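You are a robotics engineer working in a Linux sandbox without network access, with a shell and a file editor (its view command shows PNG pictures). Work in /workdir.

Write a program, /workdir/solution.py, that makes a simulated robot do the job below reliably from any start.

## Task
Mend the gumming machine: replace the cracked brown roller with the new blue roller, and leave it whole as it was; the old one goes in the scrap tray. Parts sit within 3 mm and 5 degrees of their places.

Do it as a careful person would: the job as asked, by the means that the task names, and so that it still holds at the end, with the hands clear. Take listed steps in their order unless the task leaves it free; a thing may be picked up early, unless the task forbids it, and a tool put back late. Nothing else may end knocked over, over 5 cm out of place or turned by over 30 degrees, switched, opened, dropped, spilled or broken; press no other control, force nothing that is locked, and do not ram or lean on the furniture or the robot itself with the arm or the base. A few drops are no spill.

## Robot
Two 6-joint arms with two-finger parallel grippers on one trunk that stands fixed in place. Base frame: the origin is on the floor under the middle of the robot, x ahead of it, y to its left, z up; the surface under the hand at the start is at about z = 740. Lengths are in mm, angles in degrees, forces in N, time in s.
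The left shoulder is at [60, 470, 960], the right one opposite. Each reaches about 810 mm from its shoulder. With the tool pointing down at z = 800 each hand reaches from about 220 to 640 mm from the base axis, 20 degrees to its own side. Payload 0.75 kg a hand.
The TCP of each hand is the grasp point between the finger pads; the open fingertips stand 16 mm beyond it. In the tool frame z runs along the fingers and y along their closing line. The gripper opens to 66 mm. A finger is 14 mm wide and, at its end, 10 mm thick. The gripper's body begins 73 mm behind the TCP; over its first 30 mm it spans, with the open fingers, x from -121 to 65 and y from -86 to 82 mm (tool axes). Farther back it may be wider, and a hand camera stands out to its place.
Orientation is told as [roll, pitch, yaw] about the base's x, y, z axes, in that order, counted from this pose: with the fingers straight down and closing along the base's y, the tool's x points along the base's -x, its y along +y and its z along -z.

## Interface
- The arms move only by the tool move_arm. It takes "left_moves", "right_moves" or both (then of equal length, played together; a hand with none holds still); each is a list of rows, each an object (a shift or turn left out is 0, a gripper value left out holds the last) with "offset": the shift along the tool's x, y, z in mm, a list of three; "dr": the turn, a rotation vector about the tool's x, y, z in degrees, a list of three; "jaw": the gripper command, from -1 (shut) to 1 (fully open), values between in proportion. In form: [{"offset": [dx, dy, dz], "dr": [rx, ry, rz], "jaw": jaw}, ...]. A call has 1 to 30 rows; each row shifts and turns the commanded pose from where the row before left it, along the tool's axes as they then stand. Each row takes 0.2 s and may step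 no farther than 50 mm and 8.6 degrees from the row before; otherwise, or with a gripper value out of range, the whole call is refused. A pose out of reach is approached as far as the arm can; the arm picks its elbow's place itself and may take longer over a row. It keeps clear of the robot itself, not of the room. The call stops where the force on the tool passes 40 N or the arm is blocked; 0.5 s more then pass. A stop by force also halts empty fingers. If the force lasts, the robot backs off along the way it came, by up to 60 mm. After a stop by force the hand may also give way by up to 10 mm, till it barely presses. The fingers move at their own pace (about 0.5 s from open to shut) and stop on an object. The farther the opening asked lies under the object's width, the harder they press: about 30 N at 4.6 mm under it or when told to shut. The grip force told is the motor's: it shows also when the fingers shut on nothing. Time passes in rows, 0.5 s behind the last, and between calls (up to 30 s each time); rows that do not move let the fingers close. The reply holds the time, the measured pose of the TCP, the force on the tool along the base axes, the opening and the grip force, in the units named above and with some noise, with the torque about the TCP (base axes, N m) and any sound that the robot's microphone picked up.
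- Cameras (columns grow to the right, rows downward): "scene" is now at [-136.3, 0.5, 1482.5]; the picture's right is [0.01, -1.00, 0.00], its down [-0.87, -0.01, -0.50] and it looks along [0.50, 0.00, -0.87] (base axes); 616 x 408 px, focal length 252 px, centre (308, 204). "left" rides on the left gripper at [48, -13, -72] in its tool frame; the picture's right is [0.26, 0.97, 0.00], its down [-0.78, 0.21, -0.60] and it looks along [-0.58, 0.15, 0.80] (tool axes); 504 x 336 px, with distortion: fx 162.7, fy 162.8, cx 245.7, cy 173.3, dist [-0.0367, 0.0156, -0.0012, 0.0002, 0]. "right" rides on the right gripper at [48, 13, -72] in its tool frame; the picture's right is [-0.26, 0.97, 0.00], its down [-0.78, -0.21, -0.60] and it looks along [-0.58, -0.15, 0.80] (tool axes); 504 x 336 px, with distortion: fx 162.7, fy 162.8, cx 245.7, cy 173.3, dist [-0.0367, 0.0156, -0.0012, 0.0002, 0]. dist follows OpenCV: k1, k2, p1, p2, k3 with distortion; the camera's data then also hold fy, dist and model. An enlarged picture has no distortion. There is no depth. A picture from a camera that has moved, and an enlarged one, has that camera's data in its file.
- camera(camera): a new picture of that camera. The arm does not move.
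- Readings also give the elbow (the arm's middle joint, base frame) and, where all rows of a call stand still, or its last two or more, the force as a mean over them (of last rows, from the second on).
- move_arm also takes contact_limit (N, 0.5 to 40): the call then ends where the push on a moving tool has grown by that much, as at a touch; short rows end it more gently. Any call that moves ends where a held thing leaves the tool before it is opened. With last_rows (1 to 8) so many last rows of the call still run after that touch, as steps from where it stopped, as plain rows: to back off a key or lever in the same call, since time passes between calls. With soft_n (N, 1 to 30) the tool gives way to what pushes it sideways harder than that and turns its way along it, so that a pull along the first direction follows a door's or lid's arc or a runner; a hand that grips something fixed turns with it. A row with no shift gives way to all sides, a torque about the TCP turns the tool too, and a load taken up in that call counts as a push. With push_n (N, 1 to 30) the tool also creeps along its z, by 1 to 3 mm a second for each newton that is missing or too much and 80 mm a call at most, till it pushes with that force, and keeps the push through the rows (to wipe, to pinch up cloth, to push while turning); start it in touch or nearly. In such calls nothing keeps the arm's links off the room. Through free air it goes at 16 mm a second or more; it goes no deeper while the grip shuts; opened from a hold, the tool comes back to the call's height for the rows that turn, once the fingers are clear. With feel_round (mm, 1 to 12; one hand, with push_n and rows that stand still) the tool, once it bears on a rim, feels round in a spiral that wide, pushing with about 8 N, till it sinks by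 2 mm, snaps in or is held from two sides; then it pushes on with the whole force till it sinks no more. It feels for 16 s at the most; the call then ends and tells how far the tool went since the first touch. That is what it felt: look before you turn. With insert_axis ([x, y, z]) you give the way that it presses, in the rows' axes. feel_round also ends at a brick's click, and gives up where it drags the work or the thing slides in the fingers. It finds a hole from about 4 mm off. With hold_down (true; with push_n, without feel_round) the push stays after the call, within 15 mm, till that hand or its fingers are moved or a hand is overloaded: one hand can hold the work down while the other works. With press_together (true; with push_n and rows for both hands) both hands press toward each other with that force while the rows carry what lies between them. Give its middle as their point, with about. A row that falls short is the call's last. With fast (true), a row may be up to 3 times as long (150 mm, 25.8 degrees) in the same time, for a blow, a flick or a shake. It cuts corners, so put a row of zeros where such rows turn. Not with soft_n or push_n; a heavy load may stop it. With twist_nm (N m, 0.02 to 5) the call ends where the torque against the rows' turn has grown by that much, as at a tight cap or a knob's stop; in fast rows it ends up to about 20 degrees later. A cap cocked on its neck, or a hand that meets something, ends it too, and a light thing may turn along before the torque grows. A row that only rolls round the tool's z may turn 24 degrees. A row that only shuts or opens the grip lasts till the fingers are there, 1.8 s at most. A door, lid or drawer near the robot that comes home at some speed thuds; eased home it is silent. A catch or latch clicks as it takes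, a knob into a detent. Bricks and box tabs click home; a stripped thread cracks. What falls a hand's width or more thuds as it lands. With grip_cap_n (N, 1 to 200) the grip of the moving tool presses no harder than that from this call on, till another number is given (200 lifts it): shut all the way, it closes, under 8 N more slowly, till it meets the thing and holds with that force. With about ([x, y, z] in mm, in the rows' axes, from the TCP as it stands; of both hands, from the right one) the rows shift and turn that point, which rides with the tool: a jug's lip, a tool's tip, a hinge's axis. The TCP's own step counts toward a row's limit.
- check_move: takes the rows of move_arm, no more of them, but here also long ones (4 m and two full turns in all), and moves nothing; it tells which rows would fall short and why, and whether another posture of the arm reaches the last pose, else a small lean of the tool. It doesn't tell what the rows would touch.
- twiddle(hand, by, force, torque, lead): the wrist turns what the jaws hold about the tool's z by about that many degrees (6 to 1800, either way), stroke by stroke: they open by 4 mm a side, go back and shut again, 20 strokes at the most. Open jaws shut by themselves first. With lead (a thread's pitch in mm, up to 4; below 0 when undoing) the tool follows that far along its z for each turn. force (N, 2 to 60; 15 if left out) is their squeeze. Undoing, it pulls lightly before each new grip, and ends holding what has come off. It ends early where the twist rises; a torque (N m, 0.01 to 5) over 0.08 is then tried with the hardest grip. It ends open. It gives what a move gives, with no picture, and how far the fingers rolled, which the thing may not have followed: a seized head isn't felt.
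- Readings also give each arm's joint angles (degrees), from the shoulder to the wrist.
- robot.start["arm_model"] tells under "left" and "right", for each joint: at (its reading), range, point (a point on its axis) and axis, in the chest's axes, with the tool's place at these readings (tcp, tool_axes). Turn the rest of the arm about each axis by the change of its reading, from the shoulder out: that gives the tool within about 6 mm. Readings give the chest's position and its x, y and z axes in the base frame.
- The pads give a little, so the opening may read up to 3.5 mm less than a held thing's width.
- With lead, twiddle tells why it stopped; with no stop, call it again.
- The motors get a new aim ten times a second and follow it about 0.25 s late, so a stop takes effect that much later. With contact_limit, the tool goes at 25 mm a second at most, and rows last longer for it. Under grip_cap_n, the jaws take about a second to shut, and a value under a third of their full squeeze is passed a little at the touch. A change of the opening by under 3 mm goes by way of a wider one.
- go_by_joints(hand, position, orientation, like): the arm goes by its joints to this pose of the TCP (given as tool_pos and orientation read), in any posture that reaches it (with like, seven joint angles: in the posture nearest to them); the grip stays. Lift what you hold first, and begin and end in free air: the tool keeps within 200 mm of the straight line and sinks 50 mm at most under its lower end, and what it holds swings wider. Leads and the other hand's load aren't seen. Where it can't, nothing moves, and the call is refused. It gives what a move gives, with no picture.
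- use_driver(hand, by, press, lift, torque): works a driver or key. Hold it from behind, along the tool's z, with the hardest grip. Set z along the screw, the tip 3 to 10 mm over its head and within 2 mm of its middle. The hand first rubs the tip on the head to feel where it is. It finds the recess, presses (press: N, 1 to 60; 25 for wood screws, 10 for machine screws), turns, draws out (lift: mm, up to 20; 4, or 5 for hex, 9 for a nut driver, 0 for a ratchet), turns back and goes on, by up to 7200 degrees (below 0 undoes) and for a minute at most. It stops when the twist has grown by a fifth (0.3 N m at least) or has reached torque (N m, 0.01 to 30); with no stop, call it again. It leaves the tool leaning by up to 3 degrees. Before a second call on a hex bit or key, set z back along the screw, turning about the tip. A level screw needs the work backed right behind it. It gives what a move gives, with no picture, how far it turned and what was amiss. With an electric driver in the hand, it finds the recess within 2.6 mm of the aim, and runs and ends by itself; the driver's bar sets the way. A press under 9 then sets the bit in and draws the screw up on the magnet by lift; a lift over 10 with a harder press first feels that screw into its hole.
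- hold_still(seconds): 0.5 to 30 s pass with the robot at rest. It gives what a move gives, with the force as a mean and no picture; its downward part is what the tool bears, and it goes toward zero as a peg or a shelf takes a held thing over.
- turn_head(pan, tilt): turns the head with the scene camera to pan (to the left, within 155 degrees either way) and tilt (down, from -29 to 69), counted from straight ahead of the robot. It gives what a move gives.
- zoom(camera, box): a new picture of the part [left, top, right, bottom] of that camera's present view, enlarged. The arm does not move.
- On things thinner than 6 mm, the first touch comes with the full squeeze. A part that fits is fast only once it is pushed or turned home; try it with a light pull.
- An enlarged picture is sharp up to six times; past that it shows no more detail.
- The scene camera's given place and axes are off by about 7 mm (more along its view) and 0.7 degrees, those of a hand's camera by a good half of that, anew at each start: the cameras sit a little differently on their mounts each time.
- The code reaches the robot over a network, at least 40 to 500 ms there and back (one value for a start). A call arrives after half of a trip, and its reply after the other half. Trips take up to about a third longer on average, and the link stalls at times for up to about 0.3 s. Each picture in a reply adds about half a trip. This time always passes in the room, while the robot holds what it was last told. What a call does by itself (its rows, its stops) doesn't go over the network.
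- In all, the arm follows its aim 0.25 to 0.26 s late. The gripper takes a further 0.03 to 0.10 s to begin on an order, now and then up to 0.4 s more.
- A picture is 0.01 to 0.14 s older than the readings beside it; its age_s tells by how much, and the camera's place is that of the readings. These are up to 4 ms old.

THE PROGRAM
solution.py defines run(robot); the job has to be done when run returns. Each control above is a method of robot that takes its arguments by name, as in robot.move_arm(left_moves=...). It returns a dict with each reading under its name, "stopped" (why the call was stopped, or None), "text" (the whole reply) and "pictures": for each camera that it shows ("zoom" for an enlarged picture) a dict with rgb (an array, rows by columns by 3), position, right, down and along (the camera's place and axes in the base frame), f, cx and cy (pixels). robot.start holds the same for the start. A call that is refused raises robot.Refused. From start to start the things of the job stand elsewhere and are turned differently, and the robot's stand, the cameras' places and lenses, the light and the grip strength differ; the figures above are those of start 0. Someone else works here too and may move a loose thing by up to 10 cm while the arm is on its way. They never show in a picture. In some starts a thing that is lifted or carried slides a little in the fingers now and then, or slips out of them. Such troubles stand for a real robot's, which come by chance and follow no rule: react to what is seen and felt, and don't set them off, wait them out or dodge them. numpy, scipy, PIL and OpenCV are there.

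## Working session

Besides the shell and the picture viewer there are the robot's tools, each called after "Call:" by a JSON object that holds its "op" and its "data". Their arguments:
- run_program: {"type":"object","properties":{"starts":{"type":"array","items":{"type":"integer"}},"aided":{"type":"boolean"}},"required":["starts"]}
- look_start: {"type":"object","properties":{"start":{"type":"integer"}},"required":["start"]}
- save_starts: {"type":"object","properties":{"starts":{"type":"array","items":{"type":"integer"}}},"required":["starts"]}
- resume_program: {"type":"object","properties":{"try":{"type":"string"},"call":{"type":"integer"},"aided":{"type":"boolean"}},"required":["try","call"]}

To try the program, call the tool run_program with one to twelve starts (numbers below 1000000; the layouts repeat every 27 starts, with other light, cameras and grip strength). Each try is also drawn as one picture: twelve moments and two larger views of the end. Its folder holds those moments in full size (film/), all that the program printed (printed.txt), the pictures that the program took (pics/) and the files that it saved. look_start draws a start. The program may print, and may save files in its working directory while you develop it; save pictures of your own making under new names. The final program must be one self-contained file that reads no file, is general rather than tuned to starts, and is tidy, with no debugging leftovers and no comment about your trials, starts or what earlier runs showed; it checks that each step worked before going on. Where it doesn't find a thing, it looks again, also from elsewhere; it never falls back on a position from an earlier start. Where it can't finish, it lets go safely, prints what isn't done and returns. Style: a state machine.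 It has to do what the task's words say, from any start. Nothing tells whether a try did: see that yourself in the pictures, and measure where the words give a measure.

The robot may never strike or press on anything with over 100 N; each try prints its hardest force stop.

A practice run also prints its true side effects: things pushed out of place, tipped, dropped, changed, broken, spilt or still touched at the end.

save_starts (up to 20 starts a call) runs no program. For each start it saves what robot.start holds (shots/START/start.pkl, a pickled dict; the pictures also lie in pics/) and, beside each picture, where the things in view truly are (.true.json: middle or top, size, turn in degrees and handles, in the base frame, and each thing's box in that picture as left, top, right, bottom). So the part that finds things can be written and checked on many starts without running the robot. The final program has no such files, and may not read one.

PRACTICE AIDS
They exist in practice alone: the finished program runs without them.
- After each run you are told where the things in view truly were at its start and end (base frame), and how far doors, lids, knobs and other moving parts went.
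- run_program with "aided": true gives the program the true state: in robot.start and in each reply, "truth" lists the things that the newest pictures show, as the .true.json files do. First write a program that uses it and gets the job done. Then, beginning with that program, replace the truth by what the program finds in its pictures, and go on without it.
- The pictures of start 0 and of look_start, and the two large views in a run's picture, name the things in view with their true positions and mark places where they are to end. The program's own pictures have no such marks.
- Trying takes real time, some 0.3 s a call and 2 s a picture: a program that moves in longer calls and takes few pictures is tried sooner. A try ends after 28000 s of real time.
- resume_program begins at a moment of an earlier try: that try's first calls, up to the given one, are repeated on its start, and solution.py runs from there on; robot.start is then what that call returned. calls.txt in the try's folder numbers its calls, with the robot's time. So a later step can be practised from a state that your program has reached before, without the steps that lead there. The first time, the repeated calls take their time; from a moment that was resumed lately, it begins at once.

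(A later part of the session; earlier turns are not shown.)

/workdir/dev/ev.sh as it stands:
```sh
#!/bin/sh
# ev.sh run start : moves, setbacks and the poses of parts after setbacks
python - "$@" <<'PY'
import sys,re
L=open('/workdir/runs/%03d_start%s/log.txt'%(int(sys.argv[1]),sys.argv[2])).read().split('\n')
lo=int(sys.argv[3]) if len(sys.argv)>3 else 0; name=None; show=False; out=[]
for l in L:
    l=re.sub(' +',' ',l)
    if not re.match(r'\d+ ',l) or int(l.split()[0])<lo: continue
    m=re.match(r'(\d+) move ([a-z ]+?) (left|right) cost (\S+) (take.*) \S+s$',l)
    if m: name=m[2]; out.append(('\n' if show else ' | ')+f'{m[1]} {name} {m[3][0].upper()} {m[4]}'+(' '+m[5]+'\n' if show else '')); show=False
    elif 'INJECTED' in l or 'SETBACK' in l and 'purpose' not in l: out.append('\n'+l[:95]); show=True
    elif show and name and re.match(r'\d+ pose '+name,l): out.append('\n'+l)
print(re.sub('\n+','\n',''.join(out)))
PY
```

Call:
{"op": "run_program", "data": {"starts": [146,147,148,149,150,151,152,153,154,162,163,177], "aided": true}}

```text
start 146: the program ran to its end; ended at 1148 s after 623 calls; force stops 0; side effects: none; picture: runs/028_start146/film.png
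truly, at the start (base frame, mm): new blue roller middle [469.0, 263.0, 767.0], turned -11.0 degrees; steel roller middle [452.0, -55.0, 819.0], turned -90.0 degrees; gum pipe middle [452.0, -55.0, 853.0], turned -90.0 degrees; keeper cap middle [452.0, 50.0, 874.0], turned -90.0 degrees; keeper cap middle [452.0, -160.0, 874.0], turned -90.0 degrees; cracked brown roller middle [452.0, -55.0, 786.0], turned -90.0 degrees; scrap top [430.0, -303.0, 744.0], turned -82.0 degrees; roller rest middle [448.0, 261.0, 750.0], turned -97.0 degrees; scrap tray middle [430.0, -303.0, 757.0], turned -82.0 degrees
truly, at the end (base frame, mm): new blue roller middle [452.0, -56.0, 786.0], turned -90.0 degrees; steel roller middle [453.0, -54.0, 818.0], turned -90.0 degrees; gum pipe middle [452.0, -54.0, 853.0], turned -90.0 degrees; keeper cap middle [452.0, 50.0, 874.0], turned -90.0 degrees; keeper cap middle [452.0, -160.0, 875.0], turned -90.0 degrees; cracked brown roller middle [429.0, -297.0, 762.0], turned -172.0 degrees; scrap top [432.0, -302.0, 744.0], turned -82.0 degrees; test plate middle [377.0, -533.0, 749.0], turned -90.0 degrees; scrap tray middle [432.0, -302.0, 757.0], turned -82.0 degrees; head clamp bar middle [502.0, -533.0, 746.0], turned -90.0 degrees; roller rest middle [448.0, 262.0, 750.0], turned -97.0 degrees
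The machine is whole again with the blue roller in it, and the brown one is in the scrap tray.
calls 623 cpu 300

start 147: the program ran to its end; ended at 2191 s after 718 calls; force stops 1, the hardest at 40 N; side effects: gm rider on the floor; picture: runs/028_start147/film.png
truly, at the start (base frame, mm): new blue roller middle [472.0, 117.0, 758.0], turned -180.0 degrees; steel roller middle [452.0, -55.0, 819.0], turned -90.0 degrees; gum pipe middle [452.0, -55.0, 853.0], turned -90.0 degrees; keeper cap middle [452.0, 50.0, 874.0], turned -90.0 degrees; keeper cap middle [452.0, -160.0, 874.0], turned -90.0 degrees; cracked brown roller middle [452.0, -55.0, 786.0], turned -90.0 degrees; scrap top [427.0, -281.0, 744.0], turned -100.0 degrees; roller rest middle [510.0, 267.0, 750.0], turned -87.0 degrees; scrap tray middle [427.0, -281.0, 757.0], turned -100.0 degrees
truly, at the end (base frame, mm): new blue roller middle [472.0, 117.0, 758.0], turned -180.0 degrees; steel roller middle [859.0, -2499.0, 15.0], turned -149.0 degrees; gum pipe middle [334.0, -54.0, 749.0], turned -101.0 degrees; keeper cap middle [343.0, 243.0, 752.0], turned -121.0 degrees; keeper cap middle [405.0, -383.0, 752.0], turned -91.0 degrees; cracked brown roller middle [452.0, -56.0, 786.0], turned -90.0 degrees; scrap top [427.0, -281.0, 744.0], turned -100.0 degrees; test plate middle [377.0, -533.0, 749.0], turned -90.0 degrees; scrap tray middle [427.0, -281.0, 757.0], turned -100.0 degrees; head clamp bar middle [502.0, -533.0, 746.0], turned -90.0 degrees; tail clamp bar middle [557.0, -555.0, 747.0], turned -90.0 degrees
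carry: stopped in row 10 (right hand): the held thing left the tool; the commanded pose is now the measured one
grasp: the steel roller isn't between the fingers
reach: the steel roller isn't where it was
grasp: the steel roller isn't between the fingers
reach: the steel roller isn't where it was
grasp: the steel roller isn't between the fingers
grasp: the steel roller isn't between the fingers
grasp: the steel roller isn't between the fingers
grasp: the steel roller isn't between the fingers
grasp: stopped in row 3 (left hand): the force on the tool passed its limit at 40 N (the readings are from after the stop); the commanded pose is now the measured one
Not done: the brown roller, the blue roller, the steel roller, the pipe, the left cap, the right cap
calls 718 cpu 1198

start 148: the program ran to its end; ended at 1121 s after 588 calls; force stops 0; side effects: none; picture: runs/028_start148/film.png
truly, at the start (base frame, mm): new blue roller middle [388.0, 167.0, 767.0], turned -156.0 degrees; steel roller middle [452.0, -105.0, 819.0], turned -90.0 degrees; gum pipe middle [452.0, -105.0, 853.0], turned -90.0 degrees; keeper cap middle [452.0, 0.0, 874.0], turned -90.0 degrees; keeper cap middle [452.0, -210.0, 874.0], turned -90.0 degrees; cracked brown roller middle [452.0, -105.0, 786.0], turned -90.0 degrees; scrap top [454.0, -395.0, 744.0], turned -88.0 degrees; roller rest middle [412.0, 149.0, 750.0], turned -72.0 degrees; scrap tray middle [454.0, -395.0, 757.0], turned -88.0 degrees; test plate middle [377.0, -583.0, 749.0], turned -90.0 degrees; head clamp bar middle [502.0, -583.0, 746.0], turned -90.0 degrees; tail clamp bar middle [557.0, -605.0, 747.0], turned -90.0 degrees
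truly, at the end (base frame, mm): new blue roller middle [452.0, -106.0, 786.0], turned 90.0 degrees; steel roller middle [453.0, -104.0, 819.0], turned 90.0 degrees; gum pipe middle [452.0, -105.0, 853.0], turned -90.0 degrees; keeper cap middle [452.0, 0.0, 874.0], turned -90.0 degrees; keeper cap middle [452.0, -210.0, 874.0], turned -90.0 degrees; cracked brown roller middle [452.0, -391.0, 762.0], turned -179.0 degrees; scrap top [454.0, -395.0, 744.0], turned -88.0 degrees; test plate middle [377.0, -583.0, 749.0], turned -90.0 degrees; scrap tray middle [454.0, -395.0, 757.0], turned -88.0 degrees; head clamp bar middle [502.0, -583.0, 746.0], turned -90.0 degrees
The machine is whole again with the blue roller in it, and the brown one is in the scrap tray.
calls 588 cpu 254

start 149: the program ran to its end; ended at 850 s after 566 calls; force stops 0; side effects: none; picture: runs/028_start149/film.png
truly, at the start (base frame, mm): new blue roller middle [521.0, 183.0, 758.0], turned -156.0 degrees; steel roller middle [452.0, -5.0, 819.0], turned -90.0 degrees; gum pipe middle [452.0, -5.0, 853.0], turned -90.0 degrees; keeper cap middle [452.0, 100.0, 874.0], turned -90.0 degrees; keeper cap middle [452.0, -110.0, 874.0], turned -90.0 degrees; cracked brown roller middle [452.0, -5.0, 786.0], turned -90.0 degrees; scrap top [430.0, -256.0, 744.0], turned -104.0 degrees; scrap tray middle [430.0, -256.0, 757.0], turned -104.0 degrees; roller rest middle [426.0, 291.0, 750.0], turned -75.0 degrees; test plate middle [377.0, -483.0, 749.0], turned -90.0 degrees
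truly, at the end (base frame, mm): new blue roller middle [452.0, -4.0, 786.0], turned 90.0 degrees; steel roller middle [452.0, -4.0, 818.0], turned -90.0 degrees; gum pipe middle [452.0, -4.0, 853.0], turned -90.0 degrees; keeper cap middle [452.0, 100.0, 874.0], turned -89.0 degrees; keeper cap middle [452.0, -110.0, 874.0], turned -90.0 degrees; cracked brown roller middle [430.0, -254.0, 762.0], turned -14.0 degrees; scrap top [431.0, -256.0, 744.0], turned -104.0 degrees; test plate middle [377.0, -483.0, 749.0], turned -90.0 degrees; head clamp bar middle [502.0, -483.0, 746.0], turned -90.0 degrees; roller rest middle [428.0, 292.0, 750.0], turned -75.0 degrees; scrap tray middle [431.0, -256.0, 757.0], turned -104.0 degrees; tail clamp bar middle [557.0, -505.0, 747.0], turned -90.0 degrees
The machine is whole again with the blue roller in it, and the brown one is in the scrap tray.
calls 566 cpu 232

start 150: the program ran to its end; ended at 844 s after 523 calls; force stops 0; side effects: none; picture: runs/028_start150/film.png
truly, at the start (base frame, mm): new blue roller middle [343.0, -39.0, 761.0], turned -117.0 degrees; steel roller middle [452.0, -155.0, 819.0], turned -90.0 degrees; gum pipe middle [452.0, -155.0, 853.0], turned -90.0 degrees; keeper cap middle [452.0, -50.0, 874.0], turned -90.0 degrees; keeper cap middle [452.0, -260.0, 874.0], turned -90.0 degrees; cracked brown roller middle [452.0, -155.0, 786.0], turned -90.0 degrees; scrap top [440.0, -378.0, 744.0], turned -94.0 degrees; roller rest middle [443.0, 118.0, 750.0], turned -106.0 degrees; scrap tray middle [440.0, -378.0, 757.0], turned -94.0 degrees; test plate middle [377.0, -633.0, 749.0], turned -90.0 degrees; head clamp bar middle [502.0, -633.0, 746.0], turned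 -90.0 degrees
truly, at the end (base frame, mm): new blue roller middle [452.0, -154.0, 786.0], turned -90.0 degrees; steel roller middle [452.0, -155.0, 818.0], turned -90.0 degrees; gum pipe middle [452.0, -155.0, 853.0], turned -90.0 degrees; keeper cap middle [452.0, -50.0, 874.0], turned -91.0 degrees; keeper cap middle [452.0, -260.0, 874.0], turned -90.0 degrees; cracked brown roller middle [444.0, -379.0, 762.0], turned -3.0 degrees; scrap top [440.0, -377.0, 744.0], turned -94.0 degrees; scrap tray middle [440.0, -377.0, 757.0], turned -94.0 degrees; test plate middle [377.0, -633.0, 749.0], turned -90.0 degrees; head clamp bar middle [502.0, -633.0, 746.0], turned -90.0 degrees
reach: the left cap isn't where it was
The machine is whole again with the blue roller in it, and the brown one is in the scrap tray.
calls 523 cpu 254

start 151: the program ran to its end; ended at 878 s after 541 calls; force stops 0; side effects: none; picture: runs/028_start151/film.png
truly, at the start (base frame, mm): new blue roller middle [419.0, 235.0, 770.0], turned -106.0 degrees; steel roller middle [452.0, -105.0, 819.0], turned -90.0 degrees; gum pipe middle [452.0, -105.0, 853.0], turned -90.0 degrees; keeper cap middle [452.0, 0.0, 874.0], turned -90.0 degrees; keeper cap middle [452.0, -210.0, 874.0], turned -90.0 degrees; cracked brown roller middle [452.0, -105.0, 786.0], turned -90.0 degrees; scrap top [450.0, -352.0, 744.0], turned -91.0 degrees; roller rest middle [491.0, 214.0, 750.0], turned -106.0 degrees; scrap tray middle [450.0, -352.0, 757.0], turned -91.0 degrees
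truly, at the end (base frame, mm): new blue roller middle [452.0, -106.0, 786.0], turned -90.0 degrees; steel roller middle [452.0, -104.0, 818.0], turned -90.0 degrees; gum pipe middle [452.0, -104.0, 853.0], turned -90.0 degrees; keeper cap middle [452.0, 0.0, 874.0], turned -90.0 degrees; keeper cap middle [452.0, -210.0, 874.0], turned -90.0 degrees; cracked brown roller middle [447.0, -341.0, 762.0], turned 179.0 degrees; scrap top [451.0, -351.0, 744.0], turned -91.0 degrees; test plate middle [377.0, -583.0, 749.0], turned -90.0 degrees; scrap tray middle [451.0, -351.0, 757.0], turned -91.0 degrees; head clamp bar middle [502.0, -583.0, 746.0], turned -90.0 degrees
The machine is whole again with the blue roller in it, and the brown one is in the scrap tray.
calls 541 cpu 266

start 152: the program ran to its end; ended at 1076 s after 630 calls; force stops 0; side effects: none; picture: runs/028_start152/film.png
truly, at the start (base frame, mm): new blue roller middle [452.0, 314.0, 767.0], turned 175.0 degrees; steel roller middle [402.0, -5.0, 819.0], turned -90.0 degrees; gum pipe middle [402.0, -5.0, 853.0], turned -90.0 degrees; keeper cap middle [402.0, 100.0, 874.0], turned -90.0 degrees; keeper cap middle [402.0, -110.0, 874.0], turned -90.0 degrees; cracked brown roller middle [402.0, -5.0, 786.0], turned -90.0 degrees; scrap top [414.0, -282.0, 744.0], turned -90.0 degrees; roller rest middle [421.0, 309.0, 750.0], turned -96.0 degrees; scrap tray middle [414.0, -282.0, 757.0], turned -90.0 degrees; leaflet middle [710.0, 47.0, 873.0], turned -81.0 degrees
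truly, at the end (base frame, mm): new blue roller middle [401.0, -6.0, 786.0], turned 90.0 degrees; steel roller middle [402.0, -4.0, 818.0], turned -90.0 degrees; gum pipe middle [402.0, -6.0, 853.0], turned -90.0 degrees; keeper cap middle [402.0, 100.0, 874.0], turned -90.0 degrees; keeper cap middle [402.0, -110.0, 874.0], turned -90.0 degrees; cracked brown roller middle [415.0, -270.0, 762.0], turned -1.0 degrees; scrap top [414.0, -282.0, 744.0], turned -90.0 degrees; test plate middle [327.0, -483.0, 749.0], turned -90.0 degrees; head clamp bar middle [452.0, -483.0, 746.0], turned -90.0 degrees; scrap tray middle [414.0, -282.0, 757.0], turned -90.0 degrees; roller rest middle [421.0, 308.0, 750.0], turned -96.0 degrees; tail clamp bar middle [507.0, -505.0, 747.0], turned -90.0 degrees
lay: something is in the way of the left cap
The machine is whole again with the blue roller in it, and the brown one is in the scrap tray.
calls 630 cpu 273

start 153: the program ran to its end; ended at 907 s after 563 calls; force stops 0; side effects: none; picture: runs/028_start153/film.png
truly, at the start (base frame, mm): new blue roller middle [454.0, 225.0, 767.0], turned 24.0 degrees; steel roller middle [452.0, -5.0, 819.0], turned -90.0 degrees; gum pipe middle [452.0, -5.0, 853.0], turned -90.0 degrees; keeper cap middle [452.0, 100.0, 874.0], turned -90.0 degrees; keeper cap middle [452.0, -110.0, 874.0], turned -90.0 degrees; cracked brown roller middle [452.0, -5.0, 786.0], turned -90.0 degrees; scrap top [500.0, -231.0, 744.0], turned -92.0 degrees; roller rest middle [470.0, 246.0, 750.0], turned -73.0 degrees; scrap tray middle [500.0, -231.0, 757.0], turned -92.0 degrees
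truly, at the end (base frame, mm): new blue roller middle [452.0, -5.0, 786.0], turned -90.0 degrees; steel roller middle [453.0, -4.0, 818.0], turned -90.0 degrees; gum pipe middle [452.0, -4.0, 853.0], turned -90.0 degrees; keeper cap middle [452.0, 100.0, 874.0], turned -90.0 degrees; keeper cap middle [452.0, -110.0, 874.0], turned -90.0 degrees; cracked brown roller middle [497.0, -230.0, 762.0], turned 178.0 degrees; scrap top [501.0, -231.0, 744.0], turned -92.0 degrees; test plate middle [377.0, -483.0, 749.0], turned -90.0 degrees; head clamp bar middle [502.0, -483.0, 746.0], turned -90.0 degrees
The machine is whole again with the blue roller in it, and the brown one is in the scrap tray.
calls 563 cpu 262

start 154: the program ran to its end; ended at 1150 s after 637 calls; force stops 0; side effects: none; picture: runs/028_start154/film.png
truly, at the start (base frame, mm): new blue roller middle [367.0, 178.0, 770.0], turned -74.0 degrees; steel roller middle [452.0, -105.0, 819.0], turned -90.0 degrees; gum pipe middle [452.0, -105.0, 853.0], turned -90.0 degrees; keeper cap middle [452.0, 0.0, 874.0], turned -90.0 degrees; keeper cap middle [452.0, -210.0, 874.0], turned -90.0 degrees; cracked brown roller middle [452.0, -105.0, 786.0], turned -90.0 degrees; scrap top [441.0, -331.0, 744.0], turned -90.0 degrees; roller rest middle [440.0, 198.0, 750.0], turned -74.0 degrees; scrap tray middle [441.0, -331.0, 757.0], turned -90.0 degrees; test plate middle [377.0, -583.0, 749.0], turned -90.0 degrees; head clamp bar middle [502.0, -583.0, 746.0], turned -90.0 degrees
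truly, at the end (base frame, mm): new blue roller middle [451.0, -106.0, 786.0], turned 90.0 degrees; steel roller middle [452.0, -104.0, 818.0], turned -90.0 degrees; gum pipe middle [452.0, -104.0, 852.0], turned -90.0 degrees; keeper cap middle [452.0, 0.0, 874.0], turned -90.0 degrees; keeper cap middle [452.0, -210.0, 874.0], turned -90.0 degrees; cracked brown roller middle [442.0, -332.0, 762.0], turned 0.0 degrees; scrap top [441.0, -331.0, 744.0], turned -90.0 degrees; test plate middle [377.0, -583.0, 749.0], turned -90.0 degrees; scrap tray middle [441.0, -331.0, 757.0], turned -90.0 degrees; head clamp bar middle [502.0, -583.0, 746.0], turned -90.0 degrees
carry: stopped in row 1 (right hand): the held thing left the tool; the commanded pose is now the measured one
The machine is whole again with the blue roller in it, and the brown one is in the scrap tray.
calls 637 cpu 305

start 162: the program ran to its end; ended at 1187 s after 666 calls; force stops 0; side effects: none; picture: runs/028_start162/film.png
truly, at the start (base frame, mm): new blue roller middle [527.0, 152.0, 770.0], turned -99.0 degrees; steel roller middle [552.0, -155.0, 819.0], turned -90.0 degrees; gum pipe middle [552.0, -155.0, 853.0], turned -90.0 degrees; keeper cap middle [552.0, -50.0, 874.0], turned -90.0 degrees; keeper cap middle [552.0, -260.0, 874.0], turned -90.0 degrees; cracked brown roller middle [552.0, -155.0, 786.0], turned -90.0 degrees; scrap top [560.0, -373.0, 744.0], turned -95.0 degrees; scrap tray middle [560.0, -373.0, 757.0], turned -95.0 degrees
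truly, at the end (base frame, mm): new blue roller middle [552.0, -156.0, 786.0], turned -90.0 degrees; steel roller middle [553.0, -154.0, 818.0], turned -90.0 degrees; gum pipe middle [552.0, -155.0, 853.0], turned -90.0 degrees; keeper cap middle [552.0, -50.0, 874.0], turned -91.0 degrees; keeper cap middle [552.0, -260.0, 874.0], turned -90.0 degrees; cracked brown roller middle [555.0, -367.0, 762.0], turned 176.0 degrees; scrap top [561.0, -373.0, 744.0], turned -95.0 degrees; test plate middle [477.0, -633.0, 749.0], turned -90.0 degrees; scrap tray middle [561.0, -373.0, 757.0], turned -95.0 degrees
The machine is whole again with the blue roller in it, and the brown one is in the scrap tray.
calls 666 cpu 359

start 163: the program ran to its end; ended at 1173 s after 798 calls; force stops 1, the hardest at 44 N; side effects: none; picture: runs/028_start163/film.png
truly, at the start (base frame, mm): new blue roller middle [370.0, 186.0, 759.0], turned -96.0 degrees; steel roller middle [452.0, 45.0, 819.0], turned -90.0 degrees; gum pipe middle [452.0, 45.0, 853.0], turned -90.0 degrees; keeper cap middle [452.0, 150.0, 874.0], turned -90.0 degrees; keeper cap middle [452.0, -60.0, 874.0], turned -90.0 degrees; cracked brown roller middle [452.0, 45.0, 786.0], turned -90.0 degrees; scrap top [462.0, -211.0, 744.0], turned -102.0 degrees; scrap tray middle [462.0, -211.0, 757.0], turned -102.0 degrees; roller rest middle [468.0, 353.0, 750.0], turned -96.0 degrees; test plate middle [377.0, -433.0, 749.0], turned -90.0 degrees
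truly, at the end (base frame, mm): new blue roller middle [452.0, 44.0, 786.0], turned -90.0 degrees; steel roller middle [452.0, 44.0, 818.0], turned -90.0 degrees; gum pipe middle [452.0, 44.0, 853.0], turned -90.0 degrees; keeper cap middle [452.0, 150.0, 874.0], turned -91.0 degrees; keeper cap middle [452.0, -60.0, 874.0], turned -90.0 degrees; cracked brown roller middle [459.0, -205.0, 762.0], turned 168.0 degrees; scrap top [463.0, -211.0, 744.0], turned -102.0 degrees; test plate middle [377.0, -433.0, 749.0], turned -90.0 degrees; roller rest middle [467.0, 353.0, 750.0], turned -96.0 degrees; head clamp bar middle [502.0, -433.0, 746.0], turned -90.0 degrees
align: stopped in row 2 (left hand): the force on the tool passed its limit at 44 N (the readings are from after the stop); the commanded pose is now the measured one
The machine is whole again with the blue roller in it, and the brown one is in the scrap tray.
calls 798 cpu 321

start 177: the program ran to its end; ended at 925 s after 535 calls; force stops 0; side effects: none; picture: runs/028_start177/film.png
truly, at the start (base frame, mm): new blue roller middle [343.0, -39.0, 761.0], turned -117.0 degrees; steel roller middle [452.0, -155.0, 819.0], turned -90.0 degrees; gum pipe middle [452.0, -155.0, 853.0], turned -90.0 degrees; keeper cap middle [452.0, -50.0, 874.0], turned -90.0 degrees; keeper cap middle [452.0, -260.0, 874.0], turned -90.0 degrees; cracked brown roller middle [452.0, -155.0, 786.0], turned -90.0 degrees; scrap top [440.0, -378.0, 744.0], turned -94.0 degrees; scrap tray middle [440.0, -378.0, 757.0], turned -94.0 degrees; roller rest middle [443.0, 118.0, 750.0], turned -106.0 degrees; test plate middle [377.0, -633.0, 749.0], turned -90.0 degrees; head clamp bar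 middle [502.0, -633.0, 746.0], turned -90.0 degrees
truly, at the end (base frame, mm): new blue roller middle [452.0, -155.0, 786.0], turned -90.0 degrees; steel roller middle [452.0, -156.0, 818.0], turned -90.0 degrees; gum pipe middle [452.0, -155.0, 853.0], turned -90.0 degrees; keeper cap middle [452.0, -50.0, 874.0], turned -90.0 degrees; keeper cap middle [452.0, -260.0, 874.0], turned -90.0 degrees; cracked brown roller middle [441.0, -376.0, 762.0], turned -3.0 degrees; scrap top [440.0, -378.0, 744.0], turned -93.0 degrees; scrap tray middle [440.0, -378.0, 757.0], turned -93.0 degrees; test plate middle [377.0, -633.0, 749.0], turned -90.0 degrees; head clamp bar middle [502.0, -633.0, 746.0], turned -90.0 degrees
The machine is whole again with the blue roller in it, and the brown one is in the scrap tray.
calls 535 cpu 241
```

```bash
cd /workdir/dev; ./ev.sh 28 147 | cut -c1-260; echo; ./ev.sh 28 163; echo; ./ev.sh 28 152; echo; ./ev.sh 28 154; awk '$1>=150 && $1<=200' /workdir/runs/028_start147/log.txt | grep -vE "fit" | cut -c1-200 | head -60
```

```text
 | 18 left cap L 3.3 | 60 right cap R 1.7 | 98 pipe R 4.1 | 137 steel roller R 17.7
165 SETBACK stopped in row 10 (right hand): the held thing left the tool; the commanded pose is
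189 steel roller R 34.7 take [-46.5 -7. 83.2 -92.4 20.2 9.6] put [-160.1 136.6 21.6 90. 0.3 30. ]
206 SETBACK the steel roller isn't between the fingers
225 steel roller R 30.1 take [-0.8 8.2 84.4 91.2 -0.1 8. ] put [-160. 121.9 20.7 90. 0.1 8. ]
 | 231 steel roller L 6.8 | 237 steel roller L 6.2
242 SETBACK the steel roller isn't where it was
259 steel roller R 32.0 take [ -0.3 -22.1 81.8 -88.1 -0.2 11.1] put [-160.3 120.9 20.5 -90. 0.1 8. ]
 | 267 steel roller R 33.2 | 272 steel roller L 7.3
295 SETBACK the steel roller isn't between the fingers
313 steel roller R 32.1 take [-1.2 6.4 85. 90.6 -0. 16. ] put [-139.9 150.7 21.3 80. 2.9 15.7]
 | 317 steel roller L 6.4 | 324 steel roller L 5.7
328 SETBACK the steel roller isn't where it was
351 steel roller R 17.4 take [-25.4 -9. 115.4 90.6 -0. 8. ] put [-160. 106.9 20.7 90. 0.1 8. ]
 | 358 steel roller R 17.5
372 SETBACK the steel roller isn't between the fingers
389 steel roller L 19.6 take [-42. 22.3 79.5 -93.3 8.3 -24.3] put [-160. 99.9 21. -90. 0.1 16. ]
 | 395 steel roller L 18.5 | 401 steel roller L 4.7
417 SETBACK the steel roller isn't between the fingers
435 steel roller R 18.0 take [-1.6 8.6 84.3 90.8 -0. 8. ] put [-160. 106.9 20.7 90. 0.1 8. ]
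 | 440 steel roller L 6.7 | 450 steel roller L 5.8 | 456 steel roller R 17.6 | 464 steel roller R 18.1 | 470 steel roller R 17.7 | 478 steel roller R 18.1 | 480 steel roller R 18.2 | 482 steel roller R 18.1 | 488 steel roller L 18.5 | 491 steel roller R 17.8 |
571 SETBACK the steel roller isn't between the fingers
589 steel roller R 17.8 take [-1.8 8.7 84.1 91.3 -0.1 10.1] put [-160. 106.9 20.7 90. 0.1 8. ]
 | 593 steel roller L 7.2
611 SETBACK the steel roller isn't between the fingers
627 steel roller R 21.0 take [-37.3 34. 69.1 78.6 2.8 6.2] put [-160. 146.6 20.9 90. 0.4 44. ]
 | 640 steel roller L 19.6 | 650 steel roller L 5.6 | 657 steel roller L 6.0
671 SETBACK stopped in row 3 (left hand): the force on the tool passed its limit at 40 N (the r
688 steel roller R 29.8 take [ 0.6 -10.5 76.7 -90.5 0.1 6.5] put [-160.2 133.9 20.5 -90. 0.1 8. ]
 | 694 steel roller L 6.7 | 704 steel roller R 28.4 | 717 steel roller R 28.4

 | 18 left cap L 3.6 | 53 right cap R 3.1 | 89 pipe L 5.0 | 133 steel roller L 3.5 | 183 brown roller R 4.3 | 257 blue roller L 6.9 | 345 steel roller L 2.3 | 421 pipe L 2.0
577 SETBACK stopped in row 2 (left hand): the force on the tool passed its limit at 44 N (the r
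589 pose pipe [-142.5 289.2 184.2] 3.9 err[-2.5 2.2 -6.8 -0.2] tilt 0/26
589 pipe L 2.1 take [-143.6 300.5 190.9 -85.9 -2.1 15.3] put [-120.4 26.3 15.7 -89.8 -0.9 15.2]
 | 609 pipe L 1.9 | 704 left cap L 0.2 | 745 right cap R 0.4

 | 18 left cap R 3.3 | 61 right cap R 2.1 | 97 pipe L 6.9 | 138 steel roller R 13.1 | 198 brown roller R 2.5 | 257 blue roller L 3.2 | 330 steel roller R 2.5 | 390 pipe L 3.1 | 447 left cap R 3.4
479 SETBACK something is in the way of the left cap
497 pose left cap [-113.8 -277.1 184.6] -89.6 err[ 0.2 -0.1 3.6 -0.4] tilt 2/5
497 left cap R 3.7 take [-121.1 -277.8 200.6 -179.4 17.8 2.2] put [-119.9 68.2 28.2 -89.9 -0.1 16.3]
 | 520 left cap L 2.0 | 589 right cap R 0.3

 | 18 left cap L 2.1 | 64 right cap R 1.4 | 100 pipe R 5.5
122 SETBACK stopped in row 1 (right hand): the held thing left the tool; the commanded pose is 
130 pose pipe [-173.5 120.7 8.6] -15.9 err[ 0.5 -0.3 -0.4 0.2] tilt 0/176
130 steel roller R 11.2 take [ 0. 1.9 84.7 89.9 -0. 8. ] put [-100. 16.9 20.7 90. -0. 8. ]
 | 186 brown roller R 2.2 | 250 blue roller L 8.4 | 324 steel roller R 2.1 | 392 pipe R 1.8 | 406 pipe R 2.0 | 512 left cap L 0.9 | 587 right cap R 0.0
150     creep [ 0.   1.2 88.2] miss [-0.2  1.  -3.1 -0.2  0.2 -0. ] lift 5.5 op 29.3
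151     creep [ 0.2  0.9 93. ] miss [-0.   0.7 -1.2 -0.2  0.1 -0. ] lift 6.5 op 29.3
152     creep [ 0.1  0.9 97.2] miss [-0.2  0.7 -1.8 -0.2 -0.1  0. ] lift 5.9 op 29.3
153     creep [  0.3   1.  101.1] miss [ 0.   0.8 -2.1 -0.1 -0.2  0. ] lift 5.9 op 29.3
154     creep [  0.1   0.6 105.6] miss [-0.1  0.5 -1.5 -0.1 -0.3  0. ] lift 5.9 op 29.3
155     creep [  0.8   0.8 111.8] miss [ 0.6  0.7  0.3 -0.3 -0.2 -0. ] lift 5.7 op 29.3
156     creep [  0.4   0.2 116.2] miss [ 0.2  0.1 -1.5 -0.3 -0.2  0. ] lift 4.9 op 29.3
157     creep [  1.4   0.8 123.2] miss [ 1.2  0.7  1.1 -0.  -0.6  0. ] lift 5.1 op 29.3
158     creep [  1.   -0.1 127.7] miss [ 0.7 -0.2 -1.4 -0.4 -0.4  0.1] lift 4.2 op 29.3
159     creep [  0.9  -0.6 131.1] miss [ 0.7 -0.7 -2.5 -0.6 -0.2 -0.1] lift 4.7 op 29.3
160     creep [  2.2   1.3 138.4] miss [ 2.   1.2  1.4 -0.4 -0.3 -0.2] lift 5.5 op 29.3
161     creep [  1.6   1.  142.4] miss [ 1.3  0.9 -1.5 -0.3 -0.4 -0.1] lift 4.3 op 29.3
162     creep [  1.6   1.  142.8] miss [ 1.3  0.9 -1.1 -0.3 -0.4 -0.1] lift 4.8 op 29.3
163     creep [  1.6   0.5 143.1] miss [ 1.3  0.4 -0.8 -0.3 -0.4 -0.1] lift 5.0 op 29.3
164 CARRY ('steel roller', 'right')
165 STOP stopped in row 10 (right hand): the held thing left the tool; the commanded pose is now the measured one
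165 HEARD thud, thud
165 SETBACK stopped in row 10 (right hand): the held thing left the tool; the commanded pose is now the measured one
165 RECOVER ('steel roller', 'right')
169 SURVEY 
175   pose brown roller [ 0.  0. 46.] 0.5 err[0. 0. 0. 0.]
175   pose tray [ -24.4 -227.5    0. ] 80.9 err[ 0.6 -1.5  0.3]
175   pose rest [ 58.  322.5   0. ] 3.5 
175   pose blue roller [ 18.7 171.9  18. ] -89.3 err[-1.3 -0.1 -0.   0.2]
175   pose pipe [-119.6    1.     9. ] -10.0 err[-1.6 -0.   0.   0.4]
175   pose left cap [-109.5  297.3   12. ] -29.6 err[-0.5 -0.7  0.   0.8]
175   pose right cap [ -47.3 -328.9   12. ] -0.4 err[-0.3 -0.9  0.   0. ]
175 SEARCH ('steel roller', 'right')
189 CHOOSE 
189  move steel roller right cost 34.7 take [-46.5  -7.   83.2 -92.4  20.2   9.6] put [-160.1  136.6   21.6   90.     0.3   30. ] 6.7s
189 REACH ('steel roller', 'right')
193     nudge [-74.4  -5.3 144.4] miss [-3.8  0.3 -4.4 -0.9  0.6 -0.1] lift 0.0 op 49.8
194     nudge [-72.7  -5.3 145.2] miss [-2.1  0.4 -3.7 -0.6  0.5 -0.2] lift 0.0 op 49.8
198   not slid steel roller [0. 0. 0.] err[-451.9 2430.8  794.    74.7]
199 GRASP ('steel roller', 'right')
```

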